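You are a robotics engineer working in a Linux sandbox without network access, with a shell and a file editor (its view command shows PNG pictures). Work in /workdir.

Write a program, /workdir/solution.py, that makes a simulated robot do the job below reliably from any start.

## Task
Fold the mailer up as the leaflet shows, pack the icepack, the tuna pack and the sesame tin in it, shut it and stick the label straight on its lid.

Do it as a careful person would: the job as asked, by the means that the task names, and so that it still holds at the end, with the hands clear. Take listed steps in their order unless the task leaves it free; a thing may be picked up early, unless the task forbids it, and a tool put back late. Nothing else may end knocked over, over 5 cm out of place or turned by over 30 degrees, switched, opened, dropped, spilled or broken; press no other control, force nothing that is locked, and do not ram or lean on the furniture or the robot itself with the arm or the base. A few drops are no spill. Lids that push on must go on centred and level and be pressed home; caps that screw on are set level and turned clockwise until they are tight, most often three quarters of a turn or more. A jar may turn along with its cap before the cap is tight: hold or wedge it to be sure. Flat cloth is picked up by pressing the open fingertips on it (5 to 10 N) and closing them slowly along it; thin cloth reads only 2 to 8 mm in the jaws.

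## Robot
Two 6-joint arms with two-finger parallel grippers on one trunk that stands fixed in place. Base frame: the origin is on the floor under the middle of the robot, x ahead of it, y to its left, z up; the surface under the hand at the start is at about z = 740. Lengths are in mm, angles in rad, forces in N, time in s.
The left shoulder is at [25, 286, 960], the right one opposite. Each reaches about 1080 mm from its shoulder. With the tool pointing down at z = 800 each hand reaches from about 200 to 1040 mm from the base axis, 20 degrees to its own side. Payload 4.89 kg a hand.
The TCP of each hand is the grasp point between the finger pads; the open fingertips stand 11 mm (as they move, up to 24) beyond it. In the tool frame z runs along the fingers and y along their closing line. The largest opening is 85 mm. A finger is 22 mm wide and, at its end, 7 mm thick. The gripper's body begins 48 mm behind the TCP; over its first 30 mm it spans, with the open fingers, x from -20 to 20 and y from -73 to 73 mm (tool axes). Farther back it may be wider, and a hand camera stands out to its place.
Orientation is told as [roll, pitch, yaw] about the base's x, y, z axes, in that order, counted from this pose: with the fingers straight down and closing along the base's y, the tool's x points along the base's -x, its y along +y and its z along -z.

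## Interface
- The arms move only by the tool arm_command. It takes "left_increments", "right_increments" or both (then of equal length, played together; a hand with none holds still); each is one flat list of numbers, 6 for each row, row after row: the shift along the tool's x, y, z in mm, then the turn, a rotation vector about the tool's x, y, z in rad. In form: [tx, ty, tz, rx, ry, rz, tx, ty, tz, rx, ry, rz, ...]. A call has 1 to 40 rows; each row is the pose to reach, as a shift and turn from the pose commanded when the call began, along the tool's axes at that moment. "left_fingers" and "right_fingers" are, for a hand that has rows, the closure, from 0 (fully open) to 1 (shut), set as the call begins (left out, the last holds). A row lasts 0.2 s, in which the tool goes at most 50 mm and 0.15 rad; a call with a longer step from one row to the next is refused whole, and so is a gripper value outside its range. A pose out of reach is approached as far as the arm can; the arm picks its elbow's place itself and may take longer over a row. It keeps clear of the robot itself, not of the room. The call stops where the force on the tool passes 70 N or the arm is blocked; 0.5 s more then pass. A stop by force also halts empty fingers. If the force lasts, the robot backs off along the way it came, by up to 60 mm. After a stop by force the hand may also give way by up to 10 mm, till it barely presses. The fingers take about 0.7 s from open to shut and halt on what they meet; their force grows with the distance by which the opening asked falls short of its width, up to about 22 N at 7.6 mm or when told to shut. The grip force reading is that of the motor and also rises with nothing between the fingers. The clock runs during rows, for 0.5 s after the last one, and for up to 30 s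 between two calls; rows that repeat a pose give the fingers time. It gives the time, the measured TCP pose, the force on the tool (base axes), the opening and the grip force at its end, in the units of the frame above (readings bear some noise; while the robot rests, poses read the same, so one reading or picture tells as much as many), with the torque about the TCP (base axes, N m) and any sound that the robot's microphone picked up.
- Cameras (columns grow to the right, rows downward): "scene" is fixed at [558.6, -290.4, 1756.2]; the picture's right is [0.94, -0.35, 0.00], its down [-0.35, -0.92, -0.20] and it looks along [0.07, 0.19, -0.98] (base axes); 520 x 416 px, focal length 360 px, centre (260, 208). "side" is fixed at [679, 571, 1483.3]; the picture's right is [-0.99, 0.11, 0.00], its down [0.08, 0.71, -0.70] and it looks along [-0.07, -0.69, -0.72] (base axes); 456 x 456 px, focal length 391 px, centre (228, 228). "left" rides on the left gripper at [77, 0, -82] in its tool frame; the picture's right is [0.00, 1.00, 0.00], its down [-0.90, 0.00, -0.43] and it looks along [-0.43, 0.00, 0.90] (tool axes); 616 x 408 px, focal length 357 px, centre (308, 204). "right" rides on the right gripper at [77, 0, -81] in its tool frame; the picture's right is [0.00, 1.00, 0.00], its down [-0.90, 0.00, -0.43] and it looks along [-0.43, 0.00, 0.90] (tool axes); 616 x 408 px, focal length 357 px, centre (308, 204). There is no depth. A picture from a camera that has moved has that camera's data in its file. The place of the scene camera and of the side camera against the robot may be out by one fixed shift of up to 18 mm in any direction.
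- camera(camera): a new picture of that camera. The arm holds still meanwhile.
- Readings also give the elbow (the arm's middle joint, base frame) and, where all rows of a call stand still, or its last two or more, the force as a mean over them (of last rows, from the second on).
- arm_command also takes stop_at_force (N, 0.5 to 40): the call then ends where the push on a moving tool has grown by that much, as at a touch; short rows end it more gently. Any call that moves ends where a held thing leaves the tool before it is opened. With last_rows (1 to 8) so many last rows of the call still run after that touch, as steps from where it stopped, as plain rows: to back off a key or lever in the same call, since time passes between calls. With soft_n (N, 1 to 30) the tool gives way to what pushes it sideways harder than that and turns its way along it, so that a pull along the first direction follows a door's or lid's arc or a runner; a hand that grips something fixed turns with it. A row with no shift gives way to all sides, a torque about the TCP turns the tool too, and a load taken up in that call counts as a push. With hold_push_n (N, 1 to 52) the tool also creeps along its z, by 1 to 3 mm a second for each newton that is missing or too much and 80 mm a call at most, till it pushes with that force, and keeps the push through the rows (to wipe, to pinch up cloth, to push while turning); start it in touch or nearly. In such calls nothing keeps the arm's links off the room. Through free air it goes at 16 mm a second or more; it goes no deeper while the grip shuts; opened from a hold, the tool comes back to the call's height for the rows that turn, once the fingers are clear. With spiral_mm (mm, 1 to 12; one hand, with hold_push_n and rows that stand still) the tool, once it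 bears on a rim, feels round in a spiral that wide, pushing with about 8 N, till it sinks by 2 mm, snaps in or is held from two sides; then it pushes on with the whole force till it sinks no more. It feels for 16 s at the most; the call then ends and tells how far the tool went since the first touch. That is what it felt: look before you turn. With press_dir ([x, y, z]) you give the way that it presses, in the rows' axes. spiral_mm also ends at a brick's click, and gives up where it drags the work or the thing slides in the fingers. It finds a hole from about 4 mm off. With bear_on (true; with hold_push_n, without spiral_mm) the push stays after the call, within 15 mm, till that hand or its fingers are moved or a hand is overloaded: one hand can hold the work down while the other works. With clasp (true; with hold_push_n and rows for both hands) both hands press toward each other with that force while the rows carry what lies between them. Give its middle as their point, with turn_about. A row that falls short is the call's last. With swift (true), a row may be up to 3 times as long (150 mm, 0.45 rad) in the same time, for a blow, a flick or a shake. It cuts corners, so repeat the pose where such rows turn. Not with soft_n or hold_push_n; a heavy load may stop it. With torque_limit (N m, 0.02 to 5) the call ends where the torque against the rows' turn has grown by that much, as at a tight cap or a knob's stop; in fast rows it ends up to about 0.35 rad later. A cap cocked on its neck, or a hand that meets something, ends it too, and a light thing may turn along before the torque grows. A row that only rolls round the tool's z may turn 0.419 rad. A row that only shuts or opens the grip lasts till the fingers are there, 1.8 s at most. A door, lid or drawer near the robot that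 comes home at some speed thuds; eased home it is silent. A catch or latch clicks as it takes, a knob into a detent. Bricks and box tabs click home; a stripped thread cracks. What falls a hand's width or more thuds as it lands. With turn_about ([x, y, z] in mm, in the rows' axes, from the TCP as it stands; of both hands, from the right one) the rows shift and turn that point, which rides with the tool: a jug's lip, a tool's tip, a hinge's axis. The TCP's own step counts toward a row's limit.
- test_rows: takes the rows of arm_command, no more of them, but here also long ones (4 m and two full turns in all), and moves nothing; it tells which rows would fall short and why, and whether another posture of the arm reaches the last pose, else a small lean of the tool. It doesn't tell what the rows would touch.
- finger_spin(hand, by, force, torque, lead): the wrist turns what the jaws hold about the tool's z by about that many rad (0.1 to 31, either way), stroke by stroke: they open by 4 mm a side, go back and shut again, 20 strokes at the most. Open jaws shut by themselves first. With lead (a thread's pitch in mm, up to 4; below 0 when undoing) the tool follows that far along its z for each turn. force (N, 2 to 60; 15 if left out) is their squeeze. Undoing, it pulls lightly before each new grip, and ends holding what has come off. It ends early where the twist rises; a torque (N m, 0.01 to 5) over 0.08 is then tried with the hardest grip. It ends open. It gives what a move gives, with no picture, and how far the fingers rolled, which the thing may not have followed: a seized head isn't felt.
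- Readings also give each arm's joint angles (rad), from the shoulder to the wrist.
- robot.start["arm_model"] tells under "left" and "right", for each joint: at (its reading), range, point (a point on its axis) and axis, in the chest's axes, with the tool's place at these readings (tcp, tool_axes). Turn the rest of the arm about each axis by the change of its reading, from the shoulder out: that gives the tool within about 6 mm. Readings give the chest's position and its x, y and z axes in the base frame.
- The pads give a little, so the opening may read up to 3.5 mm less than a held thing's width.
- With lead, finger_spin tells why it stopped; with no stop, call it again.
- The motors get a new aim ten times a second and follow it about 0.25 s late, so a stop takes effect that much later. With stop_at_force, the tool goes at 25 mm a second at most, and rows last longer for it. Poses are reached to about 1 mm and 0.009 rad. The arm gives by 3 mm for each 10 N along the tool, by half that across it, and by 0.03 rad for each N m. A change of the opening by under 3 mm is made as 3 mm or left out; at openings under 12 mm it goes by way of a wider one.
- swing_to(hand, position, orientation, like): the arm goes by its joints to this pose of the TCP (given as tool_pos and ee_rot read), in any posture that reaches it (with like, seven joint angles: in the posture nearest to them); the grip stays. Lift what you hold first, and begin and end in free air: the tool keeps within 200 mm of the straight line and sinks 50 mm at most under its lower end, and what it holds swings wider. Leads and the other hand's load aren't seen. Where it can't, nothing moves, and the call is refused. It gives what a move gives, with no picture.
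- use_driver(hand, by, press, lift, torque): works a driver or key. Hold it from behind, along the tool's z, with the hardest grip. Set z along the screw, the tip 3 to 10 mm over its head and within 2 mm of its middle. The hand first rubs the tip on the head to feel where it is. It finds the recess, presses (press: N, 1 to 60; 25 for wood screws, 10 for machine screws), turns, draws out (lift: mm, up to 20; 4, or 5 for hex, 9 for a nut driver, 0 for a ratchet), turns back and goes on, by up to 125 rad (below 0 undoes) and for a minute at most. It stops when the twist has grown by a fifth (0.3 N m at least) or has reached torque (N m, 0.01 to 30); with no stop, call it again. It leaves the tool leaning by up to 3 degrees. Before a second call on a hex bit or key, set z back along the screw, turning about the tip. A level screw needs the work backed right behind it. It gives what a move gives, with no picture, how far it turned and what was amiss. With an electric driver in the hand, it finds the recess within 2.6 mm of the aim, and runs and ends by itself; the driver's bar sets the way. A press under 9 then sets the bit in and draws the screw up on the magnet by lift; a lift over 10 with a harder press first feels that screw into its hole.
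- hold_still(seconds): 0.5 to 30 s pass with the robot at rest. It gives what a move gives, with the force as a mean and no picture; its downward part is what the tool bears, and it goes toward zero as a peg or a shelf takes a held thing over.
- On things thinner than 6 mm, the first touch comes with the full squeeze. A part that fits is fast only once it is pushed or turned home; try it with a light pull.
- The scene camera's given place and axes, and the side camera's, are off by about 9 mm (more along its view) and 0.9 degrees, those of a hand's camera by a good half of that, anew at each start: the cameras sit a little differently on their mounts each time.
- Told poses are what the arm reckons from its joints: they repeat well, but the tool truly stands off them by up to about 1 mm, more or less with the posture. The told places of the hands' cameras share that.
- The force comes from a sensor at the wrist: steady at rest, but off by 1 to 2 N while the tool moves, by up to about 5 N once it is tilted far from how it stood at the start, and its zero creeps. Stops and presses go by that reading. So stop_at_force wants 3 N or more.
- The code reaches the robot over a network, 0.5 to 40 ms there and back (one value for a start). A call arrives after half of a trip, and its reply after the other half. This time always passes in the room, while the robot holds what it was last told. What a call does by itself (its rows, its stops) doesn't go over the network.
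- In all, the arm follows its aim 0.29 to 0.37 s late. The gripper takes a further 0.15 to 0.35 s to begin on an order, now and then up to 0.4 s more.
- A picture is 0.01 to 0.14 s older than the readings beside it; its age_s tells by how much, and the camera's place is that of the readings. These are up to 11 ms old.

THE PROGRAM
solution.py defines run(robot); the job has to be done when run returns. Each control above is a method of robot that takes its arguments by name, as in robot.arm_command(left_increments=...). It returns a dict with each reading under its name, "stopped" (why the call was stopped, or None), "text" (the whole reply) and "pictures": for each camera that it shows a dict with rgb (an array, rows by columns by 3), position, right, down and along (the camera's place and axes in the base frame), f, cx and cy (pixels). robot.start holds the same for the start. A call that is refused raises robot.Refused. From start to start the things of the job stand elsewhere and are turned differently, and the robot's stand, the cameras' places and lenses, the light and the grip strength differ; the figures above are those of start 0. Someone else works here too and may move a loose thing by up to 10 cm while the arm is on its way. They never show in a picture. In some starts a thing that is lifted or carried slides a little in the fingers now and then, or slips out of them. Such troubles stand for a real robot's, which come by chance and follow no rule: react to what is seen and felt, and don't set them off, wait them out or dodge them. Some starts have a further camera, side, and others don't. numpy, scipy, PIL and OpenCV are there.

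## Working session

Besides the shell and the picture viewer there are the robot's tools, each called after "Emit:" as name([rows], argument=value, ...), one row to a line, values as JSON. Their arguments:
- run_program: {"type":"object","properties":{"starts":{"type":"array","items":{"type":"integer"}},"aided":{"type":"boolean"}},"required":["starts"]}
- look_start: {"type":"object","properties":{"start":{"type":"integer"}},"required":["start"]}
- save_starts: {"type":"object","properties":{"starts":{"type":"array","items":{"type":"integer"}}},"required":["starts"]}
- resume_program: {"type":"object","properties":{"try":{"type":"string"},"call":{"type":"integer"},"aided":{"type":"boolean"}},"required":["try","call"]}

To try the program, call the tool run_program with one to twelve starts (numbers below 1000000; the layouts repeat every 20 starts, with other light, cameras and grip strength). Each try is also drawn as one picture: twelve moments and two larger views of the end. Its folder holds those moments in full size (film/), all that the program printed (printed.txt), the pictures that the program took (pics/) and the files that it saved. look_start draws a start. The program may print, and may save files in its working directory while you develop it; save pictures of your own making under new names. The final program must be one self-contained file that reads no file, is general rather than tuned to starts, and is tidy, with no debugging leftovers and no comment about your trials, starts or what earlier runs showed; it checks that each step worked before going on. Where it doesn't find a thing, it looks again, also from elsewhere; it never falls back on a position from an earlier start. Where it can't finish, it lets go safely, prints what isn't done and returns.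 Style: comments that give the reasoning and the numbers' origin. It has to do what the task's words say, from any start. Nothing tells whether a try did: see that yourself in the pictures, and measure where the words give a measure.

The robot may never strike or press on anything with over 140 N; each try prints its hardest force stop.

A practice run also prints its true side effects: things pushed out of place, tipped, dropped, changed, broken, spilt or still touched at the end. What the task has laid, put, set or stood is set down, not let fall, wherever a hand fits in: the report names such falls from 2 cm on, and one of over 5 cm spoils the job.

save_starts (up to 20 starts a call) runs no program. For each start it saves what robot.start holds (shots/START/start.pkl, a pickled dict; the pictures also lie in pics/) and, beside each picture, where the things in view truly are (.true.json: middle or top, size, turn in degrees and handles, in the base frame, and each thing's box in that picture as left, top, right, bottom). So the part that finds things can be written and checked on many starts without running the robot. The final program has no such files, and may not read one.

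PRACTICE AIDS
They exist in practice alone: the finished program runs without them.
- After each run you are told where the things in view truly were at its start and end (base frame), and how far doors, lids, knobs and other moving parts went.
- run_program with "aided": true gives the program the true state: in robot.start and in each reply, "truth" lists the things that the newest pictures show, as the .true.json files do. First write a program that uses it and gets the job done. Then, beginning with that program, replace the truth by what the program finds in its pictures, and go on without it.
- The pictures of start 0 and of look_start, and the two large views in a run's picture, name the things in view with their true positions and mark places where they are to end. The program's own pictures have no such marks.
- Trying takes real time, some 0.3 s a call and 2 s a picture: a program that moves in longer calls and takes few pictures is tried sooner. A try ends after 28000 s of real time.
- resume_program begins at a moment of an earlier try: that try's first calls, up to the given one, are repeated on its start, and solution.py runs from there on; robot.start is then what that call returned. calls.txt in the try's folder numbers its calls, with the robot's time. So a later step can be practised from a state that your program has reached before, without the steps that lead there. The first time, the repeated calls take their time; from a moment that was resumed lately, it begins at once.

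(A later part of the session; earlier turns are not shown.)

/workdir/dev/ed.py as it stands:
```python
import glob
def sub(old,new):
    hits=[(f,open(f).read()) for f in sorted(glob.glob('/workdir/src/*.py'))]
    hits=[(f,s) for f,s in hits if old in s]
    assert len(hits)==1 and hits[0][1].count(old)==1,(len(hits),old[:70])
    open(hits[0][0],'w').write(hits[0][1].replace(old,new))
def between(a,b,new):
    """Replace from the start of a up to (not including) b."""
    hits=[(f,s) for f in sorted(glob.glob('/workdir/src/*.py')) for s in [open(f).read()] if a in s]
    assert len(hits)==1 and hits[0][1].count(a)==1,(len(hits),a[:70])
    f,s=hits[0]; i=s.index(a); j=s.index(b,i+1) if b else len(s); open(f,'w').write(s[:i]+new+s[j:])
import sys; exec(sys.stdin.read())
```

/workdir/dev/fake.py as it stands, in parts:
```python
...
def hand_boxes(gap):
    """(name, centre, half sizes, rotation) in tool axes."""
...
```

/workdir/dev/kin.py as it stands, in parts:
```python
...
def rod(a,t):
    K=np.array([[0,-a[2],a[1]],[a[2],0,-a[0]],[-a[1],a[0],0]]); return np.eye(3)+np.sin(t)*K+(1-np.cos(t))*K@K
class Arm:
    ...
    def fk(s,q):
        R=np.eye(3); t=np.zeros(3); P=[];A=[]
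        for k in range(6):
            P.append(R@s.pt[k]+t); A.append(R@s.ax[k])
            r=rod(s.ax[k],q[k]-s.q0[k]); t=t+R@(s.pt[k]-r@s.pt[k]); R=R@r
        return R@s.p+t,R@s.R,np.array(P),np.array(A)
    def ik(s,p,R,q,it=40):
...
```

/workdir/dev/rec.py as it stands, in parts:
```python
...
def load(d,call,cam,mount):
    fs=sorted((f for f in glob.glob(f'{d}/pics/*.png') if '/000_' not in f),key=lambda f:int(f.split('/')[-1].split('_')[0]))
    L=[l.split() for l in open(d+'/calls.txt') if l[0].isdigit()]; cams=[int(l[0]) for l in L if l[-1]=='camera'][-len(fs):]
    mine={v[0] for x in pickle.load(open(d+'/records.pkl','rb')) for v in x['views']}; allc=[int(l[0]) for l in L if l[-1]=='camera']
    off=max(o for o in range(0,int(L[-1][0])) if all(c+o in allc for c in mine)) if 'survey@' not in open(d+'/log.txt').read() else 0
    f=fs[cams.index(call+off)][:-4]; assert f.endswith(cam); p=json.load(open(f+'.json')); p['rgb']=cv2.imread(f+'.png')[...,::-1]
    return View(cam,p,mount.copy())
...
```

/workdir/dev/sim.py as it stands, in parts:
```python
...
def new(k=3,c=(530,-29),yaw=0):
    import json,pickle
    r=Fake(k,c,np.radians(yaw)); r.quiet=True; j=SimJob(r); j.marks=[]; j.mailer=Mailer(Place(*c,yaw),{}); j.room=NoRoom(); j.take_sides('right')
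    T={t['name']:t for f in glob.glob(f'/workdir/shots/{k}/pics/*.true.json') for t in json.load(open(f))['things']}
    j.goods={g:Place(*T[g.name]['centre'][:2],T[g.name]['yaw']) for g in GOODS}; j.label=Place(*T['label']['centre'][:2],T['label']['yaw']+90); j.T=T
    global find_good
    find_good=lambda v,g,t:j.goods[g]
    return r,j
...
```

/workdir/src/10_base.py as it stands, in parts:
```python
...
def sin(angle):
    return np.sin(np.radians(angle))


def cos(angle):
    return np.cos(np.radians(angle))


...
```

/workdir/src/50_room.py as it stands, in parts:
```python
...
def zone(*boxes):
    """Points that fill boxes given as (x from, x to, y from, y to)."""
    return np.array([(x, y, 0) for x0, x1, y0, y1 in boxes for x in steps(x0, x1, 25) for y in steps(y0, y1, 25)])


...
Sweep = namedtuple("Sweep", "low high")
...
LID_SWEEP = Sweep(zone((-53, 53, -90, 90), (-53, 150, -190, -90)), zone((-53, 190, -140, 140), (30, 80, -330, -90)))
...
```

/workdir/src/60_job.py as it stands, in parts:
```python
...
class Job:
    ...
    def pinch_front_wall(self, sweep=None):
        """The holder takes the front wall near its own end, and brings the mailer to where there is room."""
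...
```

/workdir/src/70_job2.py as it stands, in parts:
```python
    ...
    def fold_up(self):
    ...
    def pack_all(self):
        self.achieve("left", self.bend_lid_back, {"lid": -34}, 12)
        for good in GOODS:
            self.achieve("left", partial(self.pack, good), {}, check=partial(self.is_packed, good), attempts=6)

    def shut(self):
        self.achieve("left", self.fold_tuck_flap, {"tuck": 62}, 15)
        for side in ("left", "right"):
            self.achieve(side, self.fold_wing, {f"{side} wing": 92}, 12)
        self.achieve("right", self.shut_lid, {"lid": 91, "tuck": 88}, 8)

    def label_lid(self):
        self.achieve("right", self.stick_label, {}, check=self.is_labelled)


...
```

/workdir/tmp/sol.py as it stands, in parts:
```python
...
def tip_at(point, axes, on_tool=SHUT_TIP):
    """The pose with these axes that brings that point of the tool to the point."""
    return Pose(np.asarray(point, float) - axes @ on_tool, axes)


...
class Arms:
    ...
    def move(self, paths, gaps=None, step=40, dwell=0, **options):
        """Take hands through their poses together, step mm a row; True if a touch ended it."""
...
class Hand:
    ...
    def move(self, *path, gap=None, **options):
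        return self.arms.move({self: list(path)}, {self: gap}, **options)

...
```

Emit:
resume_program(try="048_start43", call=391, aided=true)

```text
start 43: the program ran to its end; ended at 883 s after 33 calls; force stops 0; side effects: none; picture: runs/050_start43/film.png
truly, at the start (base frame, mm): mailer middle [530.0, -29.0, 741.0], turned -93.0 degrees; icepack middle [795.0, 201.0, 752.0], turned -140.0 degrees; mailer inside top [534.0, -29.0, 743.0], turned -93.0 degrees; tuna pack middle [689.0, 328.0, 752.0], turned -140.0 degrees; sesame tin middle [742.0, 265.0, 752.0], turned -140.0 degrees; label middle [595.0, -463.0, 815.0], turned -75.0 degrees; mailer right lid wing middle [695.0, -141.0, 741.0], turned to 0.0 degrees (shut 90.0, open 0.0); mailer right back ear middle [609.0, -141.0, 741.0], turned to 0.0 degrees (shut 90.0, open 0.0); mailer lid middle [701.0, -38.0, 741.0], turned to -0.0 degrees (shut 90.0, open 0.0); mailer tuck flap middle [782.0, -42.0, 741.0], turned to -0.0 degrees (shut 90.0, open 0.0); mailer back wall middle [616.0, -34.0, 741.0], turned to -0.0 degrees (shut 90.0, open 0.0); mailer right wall top middle [521.0, -191.0, 741.0], turned to -0.0 degrees (shut 90.0, open 0.0); mailer right outer wall middle [523.0, -153.0, 741.0], turned to -0.0 degrees (shut 90.0, open 0.0); mailer right inner wall middle [520.0, -228.0, 741.0], turned to -0.0 degrees (shut 90.0, open 0.0); label feeder middle [653.0, -447.0, 777.0], turned -75.0 degrees; mailer left inner wall middle [540.0, 170.0, 741.0], turned to -0.0 degrees (shut 90.0, open 0.0)
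truly, at the end (base frame, mm): mailer middle [508.0, -5.0, 741.0], turned -93.0 degrees; icepack middle [509.0, -1.0, 751.0], turned 87.0 degrees; tuna pack middle [509.0, -5.0, 767.0], turned 88.0 degrees; sesame tin middle [511.0, -6.0, 783.0], turned -142.0 degrees; label middle [506.0, -24.0, 811.0], turned -93.0 degrees; mailer right wall top middle [504.0, -90.0, 811.0], turned to 93.3 degrees (shut 90.0, open 0.0); mailer left wall top middle [511.0, 80.0, 811.0], turned to 93.3 degrees (shut 90.0, open 0.0); mailer right lid wing middle [506.0, -80.0, 784.0], turned to 94.0 degrees (shut 90.0, open 0.0); mailer left lid wing middle [513.0, 71.0, 784.0], turned to 92.7 degrees (shut 90.0, open 0.0); mailer right outer wall middle [504.0, -93.0, 777.0], turned to 89.6 degrees (shut 90.0, open 0.0); mailer left outer wall middle [512.0, 83.0, 777.0], turned to 89.6 degrees (shut 90.0, open 0.0); mailer right inner wall middle [504.0, -86.0, 777.0], turned to 86.1 degrees (shut 90.0, open 0.0); mailer left inner wall middle [511.0, 76.0, 777.0], turned to 86.1 degrees (shut 90.0, open 0.0); mailer lid middle [508.0, -5.0, 809.0], turned to 91.5 degrees (shut 90.0, open 0.0); mailer front wall middle [456.0, -3.0, 776.0], turned to 89.3 degrees (shut 90.0, open 0.0); mailer tuck flap middle [459.0, -3.0, 775.0], turned to 88.1 degrees (shut 90.0, open 0.0)
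truly, parts that move: mailer right lid wing turns from 90 (shut) to 0 (open) degrees: 0 at the start, -0.3 to 170.4 on the way, 94 at the end; mailer right back ear turns from 90 (shut) to 0 (open) degrees: 0 at the start, 0 to 0 on the way, 0 at the end; mailer lid turns from 90 (shut) to 0 (open) degrees: -0 at the start, -69.2 to 91.5 on the way, 91.5 at the end; mailer tuck flap turns from 90 (shut) to 0 (open) degrees: -0 at the start, -0 to 121.1 on the way, 88.1 at the end; mailer back wall turns from 90 (shut) to 0 (open) degrees: -0 at the start, -0 to 91.1 on the way, 91.1 at the end; mailer right wall top turns from 90 (shut) to 0 (open) degrees: -0 at the start, -0 to 93.5 on the way, 93.3 at the end; mailer right outer wall turns from 90 (shut) to 0 (open) degrees: -0 at the start, -0 to 89.6 on the way, 89.6 at the end; mailer right inner wall turns from 90 (shut) to 0 (open) degrees: -0 at the start, -0 to 86.1 on the way, 86.1 at the end
   33 stand_by:841 t882 |l [-57 150 279] F[1 0 2] g0.0 |r [-56 -151 279] F[0 -1 -1] g0.0 lfe=90
```

```bash
cd /workdir && dev/last 200
```

```text
   2 stand_by:841 t809 |l [-56 151 279] F[0 -1 1] g0.0 |r [-56 -151 279] F[0 -1 -1] g0.0 front=89 lid=92 lo=90 lt=93 li=86 lw=93 ro=90 rt=93 ri=86 rw=94
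  look@3 seen=True misfit=0.0004 0.2s [507.8  -4.2  -2.5] err[ 0.8 -0.2  0.5] 
== stick_label right call 4 t 808.9
   5 look_at_label:1439 t812 |r [0 -45 184] F[0 -1 -1] g0.0 back=91 tuck=88
  label@6 [ 594.8 -462.8  817.5] shift[-0.2  0.2  0.5] yaw 15.5 support 0.94 ([595.0, -463.0, 815.0], 15.0, 0)
   7 peel_label:1461 t816 |r [-36 1 74] F[0 -1 -1] g16.0
   8 peel_label:1462 t818 |r [-12 1 83] F[0 -1 -1] g16.0
   9 peel_label:1463 t820 |r [-15 1 81] F[0 -1 -1] g0.4
      moved: label [595.0, -463.0, 820.0] -75.0 -> [577.0, -468.0, 892.0] -75.0 tilt 42
   10 peel_label:1464 t823 |r [-31 1 164] F[-1 -2 -2] g0.4
      moved: label [577.0, -468.0, 892.0] -75.0 -> [506.0, -175.0, 896.0] -93.0 tilt 43
   11 stick_label:1474 t826 |r [-6 -170 168] F[0 -1 -1] g0.4
   12 stand_by:841 t827 |l [-56 151 279] F[1 -1 2] g0.0
  look@13 seen=True misfit=0.0010 0.1s [507.9  -4.4  -2.8] err[ 0.9 -0.4  0.2] 
      moved: label [506.0, -175.0, 896.0] -93.0 -> [513.0, -25.0, 866.0] -93.0 tilt 42
   14 stick_label:1476 t831 |l [41 -26 218] F[0 0 0] g0.0 |r [-6 -20 138] F[0 -1 -1] g0.4
  stick_label@15 support=48 [509.1  -3.   -3.7] err[ 2.1  1.  -0.7]  
  label@15 [514.6 -24.7 867. ] shift[ 1.9 -0.3  0.5] yaw -3.0 support 0.82 ([513.0, -25.0, 866.0], -3.0, 42)
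      moved: label [513.0, -25.0, 866.0] -93.0 -> [512.0, -24.0, 833.0] -93.0 tilt 43
   16 stick_label:1487 t833 |r [-8 -20 105] F[0 -1 -1] g0.4
      moved: label [512.0, -24.0, 833.0] -93.0 -> [506.0, -23.0, 818.0] -93.0 tilt 6
   17 stick_label:1488 t836 |r [-16 -20 80] F[0 -1 -1] g0.4
   18 stick_label:1489 t838 |l [7 -20 77] F[0 0 0] g0.0
   19 stick_label:1491 t841 |l [7 -20 73] F[-1 0 6] g0.0
   20 stick_label:1492 t843 |r [-13 -19 87] F[0 -1 -1] g12.0
   21 stick_label:1493 t846 |r [-33 -19 91] F[0 -1 -1] g12.0
   22 stick_label:1494 t850 |r [-56 -150 281] F[0 -1 -1] g12.0
   23 lift_holder:942 t852 |l [7 -20 100] F[0 0 0] g0.0
   24 press_label:1511 t860 |l [6 -31 79] F[-1 0 0] g0.0
   25 press_label:1511 t869 |l [-17 14 80] F[-1 0 0] g0.0
   26 press_label:1511 t874 |l [-17 -54 80] F[-1 -1 -1] g0.0
   27 press_label:1512 t875 |l [-17 -54 140] F[-1 0 -1] g0.0
   28 stand_by:841 t878 |l [-57 150 279] F[1 -1 2] g0.0 |r [-56 -150 280] F[0 -1 -1] g0.0
  look@29 seen=True misfit=0.0005 0.2s [508.2  -4.8  -2.5] err[0.2 0.2 0.5] lid=96(92) tuck=82(88)
   31 is_labelled:1515 t880 |r [10 -20 176] F[0 0 0] g0.0 rfe=90
  label@32 [506.4 -24.4 813.5] shift[-0.9  0.3  1. ] yaw -3.5 support 1.00 ([506.0, -24.0, 811.0], -3.0, 3)
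   33 stand_by:841 t882 |l [-57 150 279] F[1 0 2] g0.0 |r [-56 -151 279] F[0 -1 -1] g0.0 lfe=90
```

View /workdir/runs/050_start43/film.png

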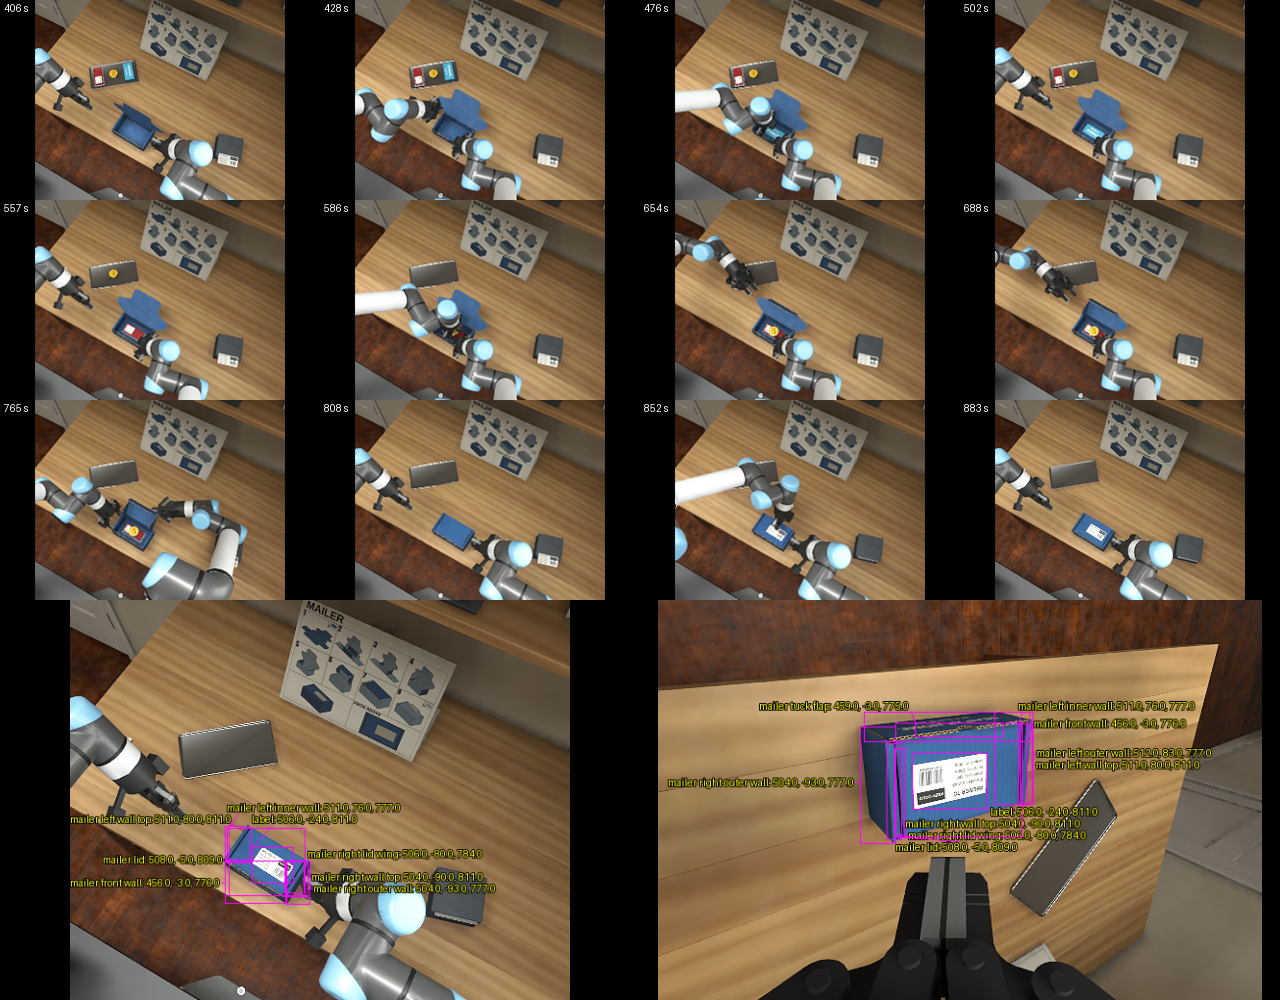

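```bash
cd /workdir && cat dev/fake.py | head -150; cat dev/map_swept.py
```

```text
"""Offline stand-in: fixed base, kinematic grippers, plastic creases. Reports which gripper part touches what."""
import numpy as np, mujoco, pickle, cv2, sys
from scipy.spatial.transform import Rotation as Rot
sys.path.insert(0,'/workdir/dev'); from kin import Arm
R0=np.diag([-1.,1,-1])
def mir(p): return [(x,-y) for x,y in p]
ear=lambda s:[(s*55,86.5),(s*119.5,86.5),(s*119.5,110),(s*104.5,134),(s*55,134)]
wing=[(125,80),(131,97),(141,116),(154,131),(167,139),(194,139),(215,80)]
PAN=[('base',None,None,None,[(-50,-87),(50,-87),(50,87),(-50,87)],0),
('FW','base',(-51.5,0),(0,1,0),[(-122,-86),(-53,-86),(-53,86),(-122,86)],174),
('BW','base',(51.5,0),(0,-1,0),[(53,-86),(120,-86),(120,86),(53,86)],174),
('LID','BW',(121.5,0),(0,-1,0),[(123,-78),(220,-78),(220,78),(123,78)],157),
('TUCK','LID',(221.5,0),(0,-1,0),[(223,-73),(265,-73),(279,-67),(285,-53),(285,53),(279,67),(265,73),(223,73)],146)]
for s,c in((1,'L'),(-1,'R')):
    f=(lambda p:p) if s>0 else mir
    PAN+=[(c+'fe','FW',(0,s*85),(s,0,0),f(ear(-1)),65),(c+'be','BW',(0,s*85),(s,0,0),f(ear(1)),65),
    (c+'out','base',(0,s*88.5),(s,0,0),f([(-53,90),(53,90),(53,156.5),(-53,156.5)]),106),
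    (c+'top',c+'out',(0,s*158),(s,0,0),f([(-50,159.5),(50,159.5),(50,163.5),(-50,163.5)]),100),
    (c+'in',c+'top',(0,s*165),(s,0,0),f([(-49.5,166.5),(49.5,166.5),(47,232),(-47,232)]),100),
    (c+'wing','LID',(0,s*79),(s,0,0),f(wing),91)]
def hand_boxes(gap):
    """(name, centre, half sizes, rotation) in tool axes."""
    o=[('body',(0,0,-97),(20,37,27),0),('small',(-44,0,-102),(13,15,19),0),('cam',(82,0,-101),(18,15,16),0),('stalk',(50,0,-112),(16,8,5),0)]
    yj=gap/2+7.7; phi=np.arctan2(37,44)-np.arcsin((yj-13.2)/57.5); zj=-77.5+np.sqrt(57.5**2-(yj-13.2)**2); zt=zj+44.5
    for s in(1,-1):
        def bar(n,a,b,hx,hw):
            a=np.array(a);b=np.array(b);m=(a+b)/2;d=b-a
            o.append((n,(0,s*m[0],m[1]),(hx,hw,np.hypot(*d)/2+hw*0.6),-s*np.arctan2(d[0],d[1])))
        o.append(('pad',(0,s*(gap/2+3.25),zt-18.75),(11,3.25,18.75),0)); o.append(('backing',(0,s*(gap/2+9.7),zt-25),(7.5,3.3,18.5),0))
        bar('follower',(yj,zj),(yj+18,zj-6.5),13.5,6); bar('link',(13.2,-77.5),(yj,zj),19.5,6)
        d=(30.6+31.5*np.cos(phi)+3.76*np.sin(phi),-83.5+31.5*np.sin(phi)-3.76*np.cos(phi))
        bar('coupler',d,(yj+18,zj-6.5),13.5,6.5); bar('driver',(30.6,-83.5),d,13.5,8)
    return o
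def where():
    f=sys._getframe()
    while f and not type(f.f_locals.get('self')).__name__.endswith('Job'): f=f.f_back
    return f'{f.f_code.co_name}:{f.f_lineno}' if f else ''
class Fake:
    fake=True
    class Refused(Exception): pass
    def __init__(s,k=3,c=(530,-29),yaw=0.,extra=''):
        st=pickle.load(open(f'/workdir/shots/{k}/start.pkl','rb')); s.arm={h:Arm(st,h) for h in('left','right')}; s.q={h:s.arm[h].q0.copy() for h in s.arm}
        s.c=np.array([*c,740.]); s.M=Rot.from_euler('z',yaw).as_matrix()
        mesh=''.join(f'<mesh name="{n}" vertex="'+' '.join(f'{x/1e3} {y/1e3} {z}' for x,y in p for z in(0,.003))+'"/>' for n,_,_,_,p,_ in PAN)
        def body(n):
            _,_,h,a,_,L=[p for p in PAN if p[0]==n][0]
            j=f'<joint name="{n}" pos="{h[0]/1e3} {h[1]/1e3} .0015" axis="{a[0]} {a[1]} {a[2]}" damping="{L*2e-5}" armature="2e-5" stiffness="{L*.004}" range="-150 {100 if n[1:] in("top","in") else 185}"/>' if h else ''
            return f'<body name="{n}">{j}<geom name="{n}" type="mesh" mesh="{n}" density="150" contype="1" conaffinity="1" friction=".4"/>'+''.join(body(p[0]) for p in PAN if p[1]==n)+'</body>'
        hands=''
        for h,ct in(('left',2),('right',4)):
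            for i,(n,_,hs,_) in enumerate(hand_boxes(0)):
                hands+=f'<body mocap="true" pos="0 0 2"><geom name="{h[0]}.{n}.{i}" type="box" size="{hs[0]/1e3} {hs[1]/1e3} {hs[2]/1e3}" contype="1" conaffinity="0" friction=".4"/></body>'
            hands+=f'<body mocap="true" pos="0 0 2"><geom name="{h[0]}.cyl" type="cylinder" size=".0385 .07" contype="1" conaffinity="0"/></body>'
        ex=''.join(f'<exclude body1="{a}" body2="{b}"/>' for a,b in [('base',p[0]) for p in PAN if p[1]=='base']+[(c+'out',c+'in') for c in 'LR'])
        s.m=mujoco.MjModel.from_xml_string(f'<mujoco><option timestep=".002" integrator="implicitfast"/><default><geom solref=".005 1"/></default><asset>{mesh}</asset><worldbody><geom name="table" type="plane" size="1 1 1" pos="0 0 -.0002" contype="1" conaffinity="0"/>{hands}{body("base")}{extra}</worldbody><contact>{ex}</contact></mujoco>')
        s.d=mujoco.MjData(s.m); s.J=[s.m.joint(i).name for i in range(s.m.njnt)]; s.L=np.array([[p[5] for p in PAN if p[0]==n][0] for n in s.J])
        s.peak=np.zeros(s.m.njnt); s.lock={}
        s.pose={h:(np.array(st[h+'_tool_pos']),Rot.from_euler('xyz',st[h+'_ee_rot']).as_matrix()@R0) for h in s.arm}; s.gap={h:85. for h in s.arm}
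        s.t=0; s.n=0; s.place(); s.st=st; s.start=s.reply(None); s.start['arm_model']=st['arm_model']; s.start['chest position']=st['chest position']; s.shots=[]; s.quiet=False
    def put(s,**a):
        for n,v in a.items():
            i=s.J.index(n); s.d.qpos[i]=s.m.qpos_spring[i]=np.radians(v); s.peak[i]=abs(np.radians(v/0.62+16))
    def latch(s,*names):
        for n in names: s.put(**{n:90}); s.lock[n]=1
    def place(s):
        k=0
        for h in('left','right'):
            p,R=s.pose[h]; p=s.M.T@(p-s.c); R=s.M.T@R
            for n,c,hs,a in hand_boxes(s.gap[h])+[('cyl',(0,0,-170),0,0)]:
                s.d.mocap_pos[k]=(p+R@np.array(c,float))/1e3; ca,sa=np.cos(a),np.sin(a)
                mujoco.mju_mat2Quat(s.d.mocap_quat[k],(R@np.array([[1,0,0],[0,ca,-sa],[0,sa,ca]])).ravel()); k+=1
    def step(s):
        mujoco.mj_step(s.m,s.d,4); q=s.d.qpos; s.peak=np.maximum(s.peak,abs(q)); y=np.radians(16); sb=np.maximum(y,y+0.38*(s.peak-y))
        s.m.jnt_stiffness[:]=s.L*.0013/sb; s.m.qpos_spring[:]=np.clip(s.m.qpos_spring,q-sb,q+sb)
        for n in s.lock: i=s.J.index(n); s.m.jnt_stiffness[i]=20; s.m.qpos_spring[i]=np.pi/2
        f=np.zeros(6)
        for i,c in enumerate(s.d.contact):
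            a,b=s.m.geom(c.geom1).name,s.m.geom(c.geom2).name
            if '.' in b: a,b=b,a
            if '.' in a: k=a[:a.rindex('.')] if a.count('.')>1 else a; s.hit[k+'>'+b]=max(s.hit.get(k+'>'+b,0),-c.dist*1e3)
    def clear(s):
        n=len(hand_boxes(0))+1; G=[s.m.geom(i) for i in range(s.m.ngeom)]; Lg=[g.id for g in G if g.name[:2]=='l.']; Rg=[g.id for g in G if g.name[:2]=='r.']
        for a in Lg+Rg:
            for b,nm in [(0,'table'),(s.m.geom('base').id,'base')]+([(b,s.m.geom(b).name) for b in Rg] if a in Lg else []):
                d=mujoco.mj_geomDistance(s.m,s.d,a,b,0.01,None)*1e3
                if d<(5 if '.' in nm else 1.5 if 'pad' not in s.m.geom(a).name and 'backing' not in s.m.geom(a).name else -1.5): k=s.m.geom(a).name.rsplit('.',1)[0]+'>'+nm; s.hit[k]=max(s.hit.get(k,-9),-d)
    def links(s):
        B={}
        for h in s.arm:
            p,R,P,A=s.arm[h].fk(s.q[h]); B[h]=[(P[3],85),(P[4],62),(P[5],55),((P[5]+p)/2+0,45),(P[3]*.7+P[2]*.3,50),(P[3]*.35+P[2]*.65,50),(P[2],75),(p+R@np.array([82,0,-101]),25)]
            for i,(c,r) in enumerate(B[h][:5]):
                d=r-(c[2]-740)
                if d>0: s.hit[f'{h[0]}.link{i}>table']=max(s.hit.get(f'{h[0]}.link{i}>table',0),d)
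            if abs(np.sin(s.q[h][4]))<0.12: s.hit[h[0]+'.SINGULAR']=1
        d=max(r+r2-np.linalg.norm(c-c2)-(25 if i==0 else 0)-(25 if j==0 else 0) for i,(c,r) in enumerate(B['left']) for j,(c2,r2) in enumerate(B['right']))
        if d>-10: s.hit['arm>arm']=max(s.hit.get('arm>arm',-99),d)
        s.trace.append({h:(s.pose[h],s.gap[h]) for h in s.arm})
    trace=[]
    def reply(s,stop):
        r={'stopped':stop,'text':'','clock':s.t,'pictures':{}}
        for h in s.arm:
            p,R=s.pose[h]; r[h+'_tool_pos']=list(p); r[h+'_ee_rot']=list(Rot.from_matrix(R@R0).as_euler('xyz')); r[h+'_contact_force']=[0,0,0]; r[h+'_finger_gap']=round(s.gap[h],1)
            q=s.q[h]; r[h+'_joint angles']=[q[0],q[1],0,*q[2:]]
        import __main__; N={v:k for k,v in __main__.SHORT.items()}
        r['truth']=[{'name':N[n],'now':np.degrees(s.d.qpos[i])} for i,n in enumerate(s.J)]+[{'name':'mailer','centre':list(s.c+[0,0,1]),'yaw':np.degrees(np.arctan2(s.M[1,0],s.M[0,0]))-90,'tilt':0}]
        for t in r['truth'][:-1]: t['name']=t['name']
        return r
    def camera(s,camera): return {'truth':s.reply(None)['truth'],'pictures':{}}
    def hold_still(s,seconds): return s.reply(None)
    def arm_command(s,**a):
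        s.n+=1; s.hit={}; rows={h:np.reshape(a[h+'_increments'],(-1,6)) for h in s.arm if h+'_increments' in a}; p0=dict(s.pose); stop=None
        want={h:85*(1-a[h+'_fingers']) if h+'_fingers' in a else s.gap[h] for h in s.arm}; prev={h:np.zeros(6) for h in rows}; N=len(next(iter(rows.values())))
        for i in list(range(N))+[N-1]*2:
            for k in range(1,26):
                for h in rows:
                    v=prev[h]+(rows[h][i]-prev[h])*k/25; p,R=p0[h]; s.pose[h]=(p+R@v[:3],R@Rot.from_rotvec(v[3:]).as_matrix()); s.gap[h]+=np.clip(want[h]-s.gap[h],-1,1)
                s.place(); s.step()
                if 'stop_at_force' in a and max([0]+[v for k,v in s.hit.items() if k[0]==h[0]])>0.3: stop='touch'; break
                if 'stop_at_force' in a and s.pose[h][0][2]+s.pose[h][1][2,2]*21.5<741 and rows[h][-1,2]>3: stop='touch'; break
            if stop: break
            s.t+=0.2; s.clear()
            for h in rows:
                prev[h]=rows[h][i]; s.q[h],e=s.arm[h].ik(*s.pose[h],s.q[h])
                if e>1: s.hit[h[0]+'.REACH']=max(s.hit.get(h[0]+'.REACH',0),e)
            s.links()
        bad={k:round(v,1) for k,v in s.hit.items() if not s.quiet or v>0.6 or not('pad' in k or 'backing' in k)}
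        if bad: print('   call',s.n,where(),' '.join(f'{k}:{v}' for k,v in bad.items()))
        return s.reply(stop)
    def draw(s,name='',views=((-150,30),(-90,5),(180,5),(180,89))):
        """Painter's rendering from several sides; azimuth of the eye in the mailer's frame."""
        from scipy.spatial import ConvexHull
        mujoco.mj_forward(s.m,s.d); faces=[]
        for g in range(1,s.m.ngeom):
            G=s.m.geom(g); R=s.d.geom_xmat[g].reshape(3,3); p=s.d.geom_xpos[g]
            if G.type==7: i=G.dataid[0]; v=s.m.mesh_vert[s.m.mesh_vertadr[i]:][:s.m.mesh_vertnum[i]]
            elif G.type==6: v=np.array([(a,b,c) for a in(1,-1) for b in(1,-1) for c in(1,-1)])*G.size
            else: v=np.array([(np.cos(t)*G.size[0],np.sin(t)*G.size[0],z*G.size[1]) for t in np.arange(10)*np.pi/5 for z in(1,-1)])
            v=(v@R.T+p)*1e3; col=(60,60,220) if G.name[:2]=='r.' else (60,170,60) if G.name[:2]=='l.' else (230,170,110)
            H=ConvexHull(v); faces+=[(v[t],e[:3],col) for t,e in zip(H.simplices,H.equations)]
        ims=[]; S=330; yy,xx=np.mgrid[:S,:S]
        for az,el in views:
            az,el=np.radians([az,el]); e=np.array([np.cos(az)*np.cos(el),np.sin(az)*np.cos(el),np.sin(el)]); r=np.array([-np.sin(az),np.cos(az),0]); u=np.cross(e,r)
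            im=np.full((S,S,3),255,np.uint8); zb=np.full((S,S),-1e9)
            for v,n,col in faces:
                if n@e<1e-3: continue
                w=v-(0,0,70); q=np.c_[w@r,-w@u]*0.8+S/2; m=np.zeros((S,S),np.uint8); cv2.fillConvexPoly(m,np.round(q*16).astype(np.int32),1,shift=4); k=m>0
                z=(w[0]@n-(xx[k]-S/2)/0.8*(r@n)+(yy[k]-S/2)/0.8*(u@n))/(n@e); z=np.clip(z,(w@e).min(),(w@e).max()); ok=z>zb[k]; idx=yy[k][ok],xx[k][ok]
                zb[idx]=z[ok]; im[idx]=np.array(col)*(0.65+0.35*(n@np.array([-.35,-.5,.8])))
            ims.append(im)
        im=np.hstack(ims); cv2.putText(im,name,(4,14),0,.5,(0,0,0)); s.shots.append(im); cv2.imwrite('/workdir/tmp/f.png',np.vstack(s.shots[-4:]))
import sys,pickle,numpy as np,cv2; sys.path.insert(0,'/workdir/dev')
from fake import hand_boxes
marks,tr=pickle.load(open('tmp/trace.pkl','rb')); marks.append(('end',len(tr)))
def pts(gap):
    o=[]
    for n,c,hs,a in hand_boxes(gap):
        g=np.array([(x,y,z) for x in np.linspace(-1,1,4) for y in np.linspace(-1,1,4) for z in np.linspace(-1,1,5)])*hs
        ca,sa=np.cos(a),np.sin(a); o.append(g@np.array([[1,0,0],[0,ca,-sa],[0,sa,ca]]).T+c)
    o.append(np.array([(r*np.cos(t),r*np.sin(t),z) for t in np.arange(16)*np.pi/8 for z,r in [(z,39) for z in range(-200,-100,10)]+[(z,50) for z in range(-290,-200,10)]]))
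    return np.vstack(o)
ims=[]
groups={'back':['back'],'front':['front'],'ears':['ears','nudge'],'side1':['side1'],'side-1':['side-1'],'rest':['bend','pack','tuck','wing-1','wing1','shut']}
for g,names in groups.items():
    Hm=np.full((80,110),999.)
    for (n,a),(_,e) in zip(marks,marks[1:]):
        if n not in names: continue
        for f in tr[a:e]:
            for h,((p,R),gap) in f.items():
                q=pts(gap)@R.T+p-(550,0,740); i=((500-q[:,0])/10).astype(int); j=((550-q[:,1])/10).astype(int); k=(i>=0)&(i<80)&(j>=0)&(j<110)
                np.minimum.at(Hm,(i[k],j[k]),q[k,2])
    im=np.full((80,110,3),255,'u1'); im[Hm<160]=(220,220,220); im[Hm<85]=(0,200,255); im[Hm<28]=(0,0,255)
    im=cv2.resize(im,None,fx=4.5,fy=4.5,interpolation=0)
    for x in range(-200,500,100):
        for y in range(-500,501,100): cv2.circle(im,(int((550-y)*.45),int((500-x)*.45)),3 if x==y==0 else 1,(0,0,0),-1)
    cv2.putText(im,g,(3,14),0,.5,(0,0,0)); ims.append(im)
cv2.imwrite('tmp/a.png',np.vstack([np.hstack(ims[:3]),np.hstack(ims[3:])]))
```

```bash
cd /workdir && time python3 dev/sim.py <<'EOF' 2>&1 | grep -v "^   call" | head -50
import pickle
r,j=new(3,(550,0),0)
Room_=None
j.is_packed=lambda g:True
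j.fold_up(); j.pack_all(); j.shut(); j.label_lid()
pickle.dump((j.marks,r.trace),open('tmp/trace.pkl','wb'))
EOF
cat > dev/map_swept.py <<'EOF'
import sys,pickle,numpy as np,cv2; sys.path.insert(0,'/workdir/dev')
from fake import hand_boxes
marks,tr=pickle.load(open('tmp/trace.pkl','rb')); marks.append(('end','',len(tr)))
def pts(gap):
    o=[]
    for n,c,hs,a in hand_boxes(gap):
        g=np.array([(x,y,z) for x in np.linspace(-1,1,4) for y in np.linspace(-1,1,4) for z in np.linspace(-1,1,5)])*hs
        ca,sa=np.cos(a),np.sin(a); o.append(g@np.array([[1,0,0],[0,ca,-sa],[0,sa,ca]]).T+c)
    o.append(np.array([(r*np.cos(t),r*np.sin(t),z) for t in np.arange(16)*np.pi/8 for z,r in [(z,39) for z in range(-200,-100,10)]+[(z,50) for z in range(-290,-200,10)]]))
    return np.vstack(o)
ims=[]
for g,side in (('fold_back_wall','right'),('fold_front_wall','right'),('fold_ears','right'),('fold_side_wall','right'),('bend_lid_back','left'),('fold_tuck_flap','left'),('fold_wing','right'),('shut_lid','right'),('stick_label','right')):
    Hm=np.full((70,110),999.)
    for (n,s,a),(_,_,e) in zip(marks,marks[1:]):
        if (n,s)!=(g,side): continue
        for f in tr[a:e]:
            for h,((p,R),gap) in f.items():
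                q=pts(gap)@R.T+p-(550,0,740); i=((400-q[:,0])/10).astype(int); j=((550-q[:,1])/10).astype(int); k=(i>=0)&(i<70)&(j>=0)&(j<110)
                np.minimum.at(Hm,(i[k],j[k]),q[k,2])
    im=np.full((70,110,3),255,'u1'); im[Hm<160]=(220,220,220); im[Hm<85]=(0,200,255); im[Hm<28]=(0,0,255)
    im=cv2.resize(im,None,fx=4.5,fy=4.5,interpolation=0)
    for x in range(-200,400,100):
        for y in range(-500,501,100): cv2.circle(im,(int((550-y)*.45),int((400-x)*.45)),3 if x==y==0 else 1,(0,0,0),-1)
    cv2.putText(im,g+' '+side,(3,14),0,.5,(0,0,0)); im[-1]=im[:,-1]=0; ims.append(im)
cv2.imwrite('tmp/a.png',np.vstack([np.hstack(ims[i:i+3]) for i in (0,3,6)]))
EOF
python3 dev/map_swept.py
```

```text
== fold_back_wall right
  got {'back': 95, 'left back ear': -28, 'right back ear': -28}
== fold_front_wall right
  got {'front': 91, 'left front ear': -4, 'right front ear': -4}
== fold_ears right
  got {'right front ear': 89, 'right back ear': 90}
== fold_ears left
  got {'left front ear': 89, 'left back ear': 90}
== fold_side_wall right
  got {'right outer': 0, 'right top': 52, 'right inner': 0}
== fold_side_wall left
  got {'left outer': 0, 'left top': 55, 'left inner': 0}
== bend_lid_back left
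  got {'lid': -38}
== pack left
== pack left
== pack left
== fold_tuck_flap left
  got {'tuck': 66}
== fold_wing left
  got {'left wing': 95}
== fold_wing right
  got {'right wing': 95}
== shut_lid right
  got {'lid': 77, 'tuck': 101}
== stick_label right
real	1m11.605s
user	1m11.591s
sys	0m0.104s
```

View /workdir/tmp/a.png

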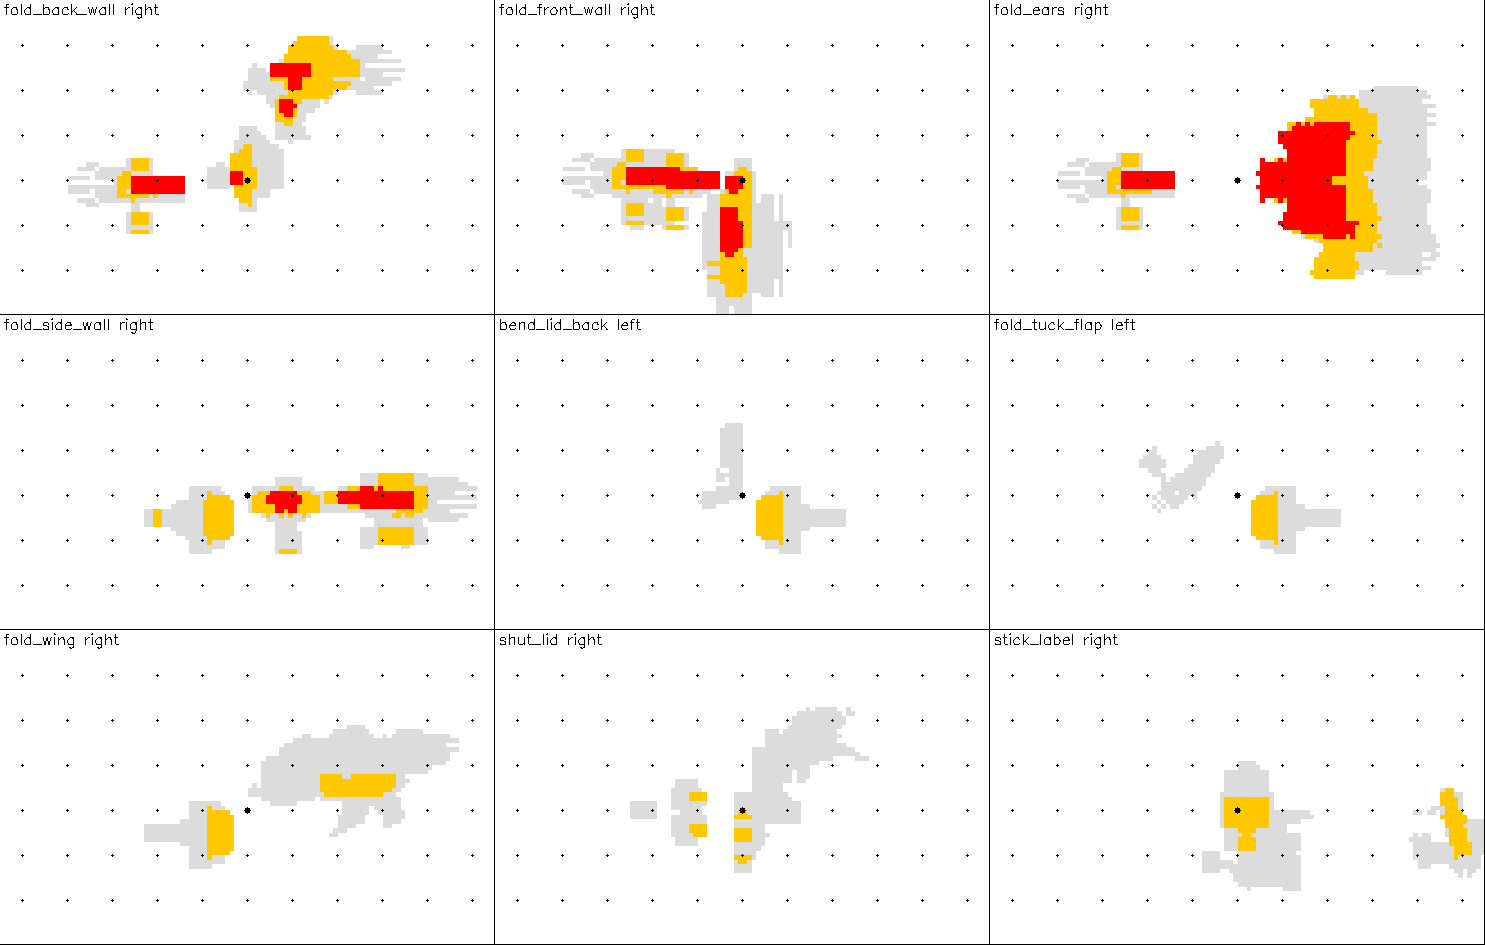

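```bash
cd /workdir && python3 dev/ed.py <<'EOF'
between('LID_SWEEP = Sweep(','def mirrored','''BOX, OPEN_LID = (-53, 53, -90, 90), (-53, 190, -140, 140)
BOX_SWEEP = Sweep(zone(BOX), zone(BOX))
PACKING_SWEEP = Sweep(zone(BOX, (-53, 150, -190, -90)), zone(OPEN_LID))
WING_SWEEP = Sweep(zone(BOX), zone(OPEN_LID, (25, 85, -335, -90)))


''')
sub('self.pinch_front_wall(LID_SWEEP)','self.pinch_front_wall(PACKING_SWEEP)')
sub('''        self.pinch_front_wall()
        worker.move(tip_at((40, -215, 210)''','''        self.pinch_front_wall(WING_SWEEP)
        worker.move(tip_at((40, -215, 210)''')
EOF
cat > tmp/ik.py <<'EOF'
import sys,pickle,numpy as np; sys.path.insert(0,'/workdir/dev')
from kin import Arm,rod
marks,tr=pickle.load(open('tmp/trace.pkl','rb')); marks.append(('end','',len(tr)))
st=pickle.load(open('shots/3/start.pkl','rb')); A={h:Arm(st,h) for h in('left','right')}
for c in eval(sys.argv[1]):
    M=rod(np.array([0,0,1.]),np.radians(c[2])); q={h:A[h].q0.copy() for h in A}; out=[]
    for (n,s,a),(_,_,e) in zip(marks,marks[1:]):
        if n=='pack': continue
        worst=0; j6=0; s5=1; xmin=999; d=999
        for f in tr[a:e:3]:
            P={}
            for h,((p,R),g) in f.items():
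                q[h],er=A[h].ik(M@(p-(550,0,0))+(c[0],c[1],0),M@R,q[h],15); worst=max(worst,er); j6=max(j6,abs(q[h][5])); s5=min(s5,abs(np.sin(q[h][4])))
                P[h]=A[h].fk(q[h])[2]; 
                for w in P[h][3:5]:
                    if w[2]<930: xmin=min(xmin,w[0])
        if worst>1 or j6>2.9 or s5<0.15 or xmin<200: out.append(f'{n[:12]}/{s[0]} e{worst:.0f} j6={np.degrees(j6):.0f} s5={s5:.2f} x{xmin:.0f}')
    print(c,out,flush=True)
EOF
(python3 tmp/ik.py "[(500,0,0),(500,150,0),(500,-150,0),(500,0,15),(500,0,-15),(470,0,0)]" > tmp/ik1.txt & python3 tmp/ik.py "[(650,0,0),(650,150,0),(650,-150,0),(650,0,15),(650,0,-15),(700,0,0)]" > tmp/ik2.txt; wait; cat tmp/ik1.txt tmp/ik2.txt)
```

```text
(500, 0, 0) ['fold_front_w/r e0 j6=57 s5=0.64 x158']
(500, 150, 0) ['fold_front_w/r e0 j6=46 s5=0.68 x167']
(500, -150, 0) ['fold_front_w/r e0 j6=72 s5=0.66 x110', 'stick_label/r e869 j6=175 s5=0.22 x124']
(500, 0, 15) ['fold_front_w/r e0 j6=73 s5=0.65 x125', 'fold_ears/l e43 j6=45 s5=0.49 x151']
(500, 0, -15) ['fold_front_w/r e0 j6=41 s5=0.66 x172', 'fold_ears/r e43 j6=44 s5=0.49 x151', 'stick_label/r e396 j6=114 s5=0.64 x999']
(470, 0, 0) ['fold_front_w/r e0 j6=55 s5=0.64 x131', 'fold_ears/r e0 j6=39 s5=0.49 x185', 'fold_ears/l e0 j6=39 s5=0.49 x185', 'stick_label/r e14 j6=126 s5=0.68 x199']
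(650, 0, 0) ['stick_label/r e867 j6=175 s5=0.55 x203']
(650, 150, 0) ['fold_back_wa/r e50 j6=132 s5=0.65 x768']
(650, -150, 0) ['fold_ears/l e29 j6=40 s5=0.50 x421', 'fold_tuck_fl/l e8 j6=100 s5=0.62 x550', 'stick_label/r e874 j6=101 s5=0.73 x248']
(650, 0, 15) ['fold_back_wa/r e21 j6=110 s5=0.65 x440', 'shut_lid/r e954 j6=175 s5=0.19 x236', 'stick_label/r e868 j6=175 s5=0.19 x208']
(650, 0, -15) ['fold_tuck_fl/l e867 j6=175 s5=0.35 x372', 'fold_wing/l e455 j6=175 s5=0.29 x999', 'fold_wing/r e256 j6=175 s5=0.28 x597', 'shut_lid/r e103 j6=175 s5=0.40 x999', 'stick_label/r e579 j6=175 s5=0.79 x200']
(700, 0, 0) ['fold_tuck_fl/l e933 j6=175 s5=0.42 x378', 'fold_wing/l e453 j6=175 s5=0.28 x999', 'fold_wing/r e241 j6=175 s5=0.34 x999', 'shut_lid/r e172 j6=175 s5=0.51 x999', 'stick_label/r e635 j6=175 s5=0.83 x384']
```

```bash
cd /workdir && cat > tmp/ik.py <<'EOF'
import sys,pickle,numpy as np; sys.path.insert(0,'/workdir/dev')
from kin import Arm,rod
np.set_printoptions(suppress=True,linewidth=200,precision=0)
marks,tr=pickle.load(open('tmp/trace.pkl','rb')); marks.append(('end','',len(tr)))
st=pickle.load(open('shots/3/start.pkl','rb')); A={h:Arm(st,h) for h in('left','right')}
for c in eval(sys.argv[1]):
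    M=rod(np.array([0,0,1.]),np.radians(c[2])); print(c)
    for (n,s,a),(_,_,e) in zip(marks,marks[1:]):
        if n in('pack','stick_label'): continue
        q={h:A[h].q0.copy() for h in A}; first=None; worst=0; last={h:None for h in A}; xm=(999,); dq=0
        for i,f in enumerate(tr[a:e]):
            for h,((p,R),g) in f.items():
                if last[h] is not None and np.allclose(last[h][0],p) and np.allclose(last[h][1],R): continue
                last[h]=p,R; o=q[h]
                q[h],er=A[h].ik(M@(p-(550,0,0))+(c[0],c[1],0),M@R,q[h],30 if i==0 else 8); worst=max(worst,er)
                if i: dq=max(dq,abs(q[h]-o).max())
                if er>1 and not first: first=f'{h[0]} row {i}/{e-a} tcp{p-(550,0,740)} z{R[:,2].round(2).tolist()} q{np.degrees(q[h])}'
                P=A[h].fk(q[h])[2]
                for w in P[3:5]:
                    if w[2]<930 and w[0]<xm[0]: xm=(w[0],w)
        if worst>1 or xm[0]<190 or dq>0.45: print(f'   {n[:12]}/{s[0]} e{worst:.0f} dq{dq:.2f}',first or '',xm[-1] if xm[0]<190 else '',flush=True)
EOF
(python3 tmp/ik.py "[(500,0,0),(500,-150,0),(500,0,15),(500,0,-15),(570,0,-15),(570,0,15)]" > tmp/ik1.txt & python3 tmp/ik.py "[(650,0,0),(650,150,0),(650,-150,0),(650,0,15),(650,0,-15),(700,0,0)]" > tmp/ik2.txt; wait; cat tmp/ik1.txt tmp/ik2.txt)
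```

```text
(500, 0, 0)
   fold_front_w/r e0 dq0.15  [129. -55. 921.]
(500, -150, 0)
   fold_front_w/r e0 dq0.23  [ 110. -186.  929.]
(500, 0, 15)
   fold_front_w/r e0 dq0.21  [ 125. -127.  924.]
   fold_ears/l e43 dq0.41 l row 84/190 tcp[-56. 215. 103.] z[0.23, -0.84, -0.49] q[-25.  37. 164. 215.  30.   3.] [146. 437. 880.]
(500, 0, -15)
   fold_front_w/r e0 dq0.11  [152.  17. 923.]
   fold_ears/r e43 dq0.41 r row 84/153 tcp[ -56. -215.  103.] z[0.23, 0.84, -0.49] q[-25.  37. 164. 215.  30.   3.] [ 146. -437.  880.]
(570, 0, -15)
   fold_tuck_fl/l e269 dq0.64 l row 40/130 tcp[180. 137. 262.] z[-0.4, -0.71, -0.59] q[   4.   89.    2.    9.   52. -101.] 
(570, 0, 15)
   fold_front_w/r e0 dq0.21  [ 189. -117.  921.]
(650, 0, 0)
   fold_tuck_fl/l e8 dq0.56 l row 40/130 tcp[180. 137. 262.] z[-0.4, -0.71, -0.59] q[ -1.  72.   2.  38.  46. -92.] 
(650, 150, 0)
   fold_back_wa/r e261 dq0.30 r row 39/241 tcp[194. -97. 133.] z[-0.08, 0.03, -1.0] q[ 22.  79.   2.  71.  87. 131.] 
   fold_tuck_fl/l e95 dq0.52 l row 40/130 tcp[180. 137. 262.] z[-0.4, -0.71, -0.59] q[ -11.   77.    2.   25.   52. -102.] 
(650, -150, 0)
   fold_ears/l e60 dq0.33 l row 147/190 tcp[145.  42. 209.] z[-0.2, -0.34, -0.92] q[21. 79.  2. 66. 67. 18.] 
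   fold_tuck_fl/l e252 dq0.50 l row 40/130 tcp[180. 137. 262.] z[-0.4, -0.71, -0.59] q[  8.  83.   2.  35.  41. -79.] 
(650, 0, 15)
   fold_back_wa/r e126 dq0.30 r row 121/241 tcp[ 246. -123.  115.] z[0.0, 0.77, -0.64] q[ 3. 92.  2. 63. 41. 72.] 
   shut_lid/r e952 dq2.09 r row 44/213 tcp[ 116. -167.  180.] z[-0.35, 0.84, -0.41] q[ -1.  95.   2.   7.  45. -24.] 
(650, 0, -15)
   fold_ears/l e0 dq0.48  
   fold_tuck_fl/l e956 dq1.97 l row 38/130 tcp[133. 142. 269.] z[-0.3, -0.72, -0.62] q[  2.  90.   2.  11.  50. -85.] 
(700, 0, 0)
   fold_tuck_fl/l e946 dq1.92 l row 39/130 tcp[156. 140. 265.] z[-0.35, -0.72, -0.6] q[ -2.  79.   2.  32.  45. -82.] 
```

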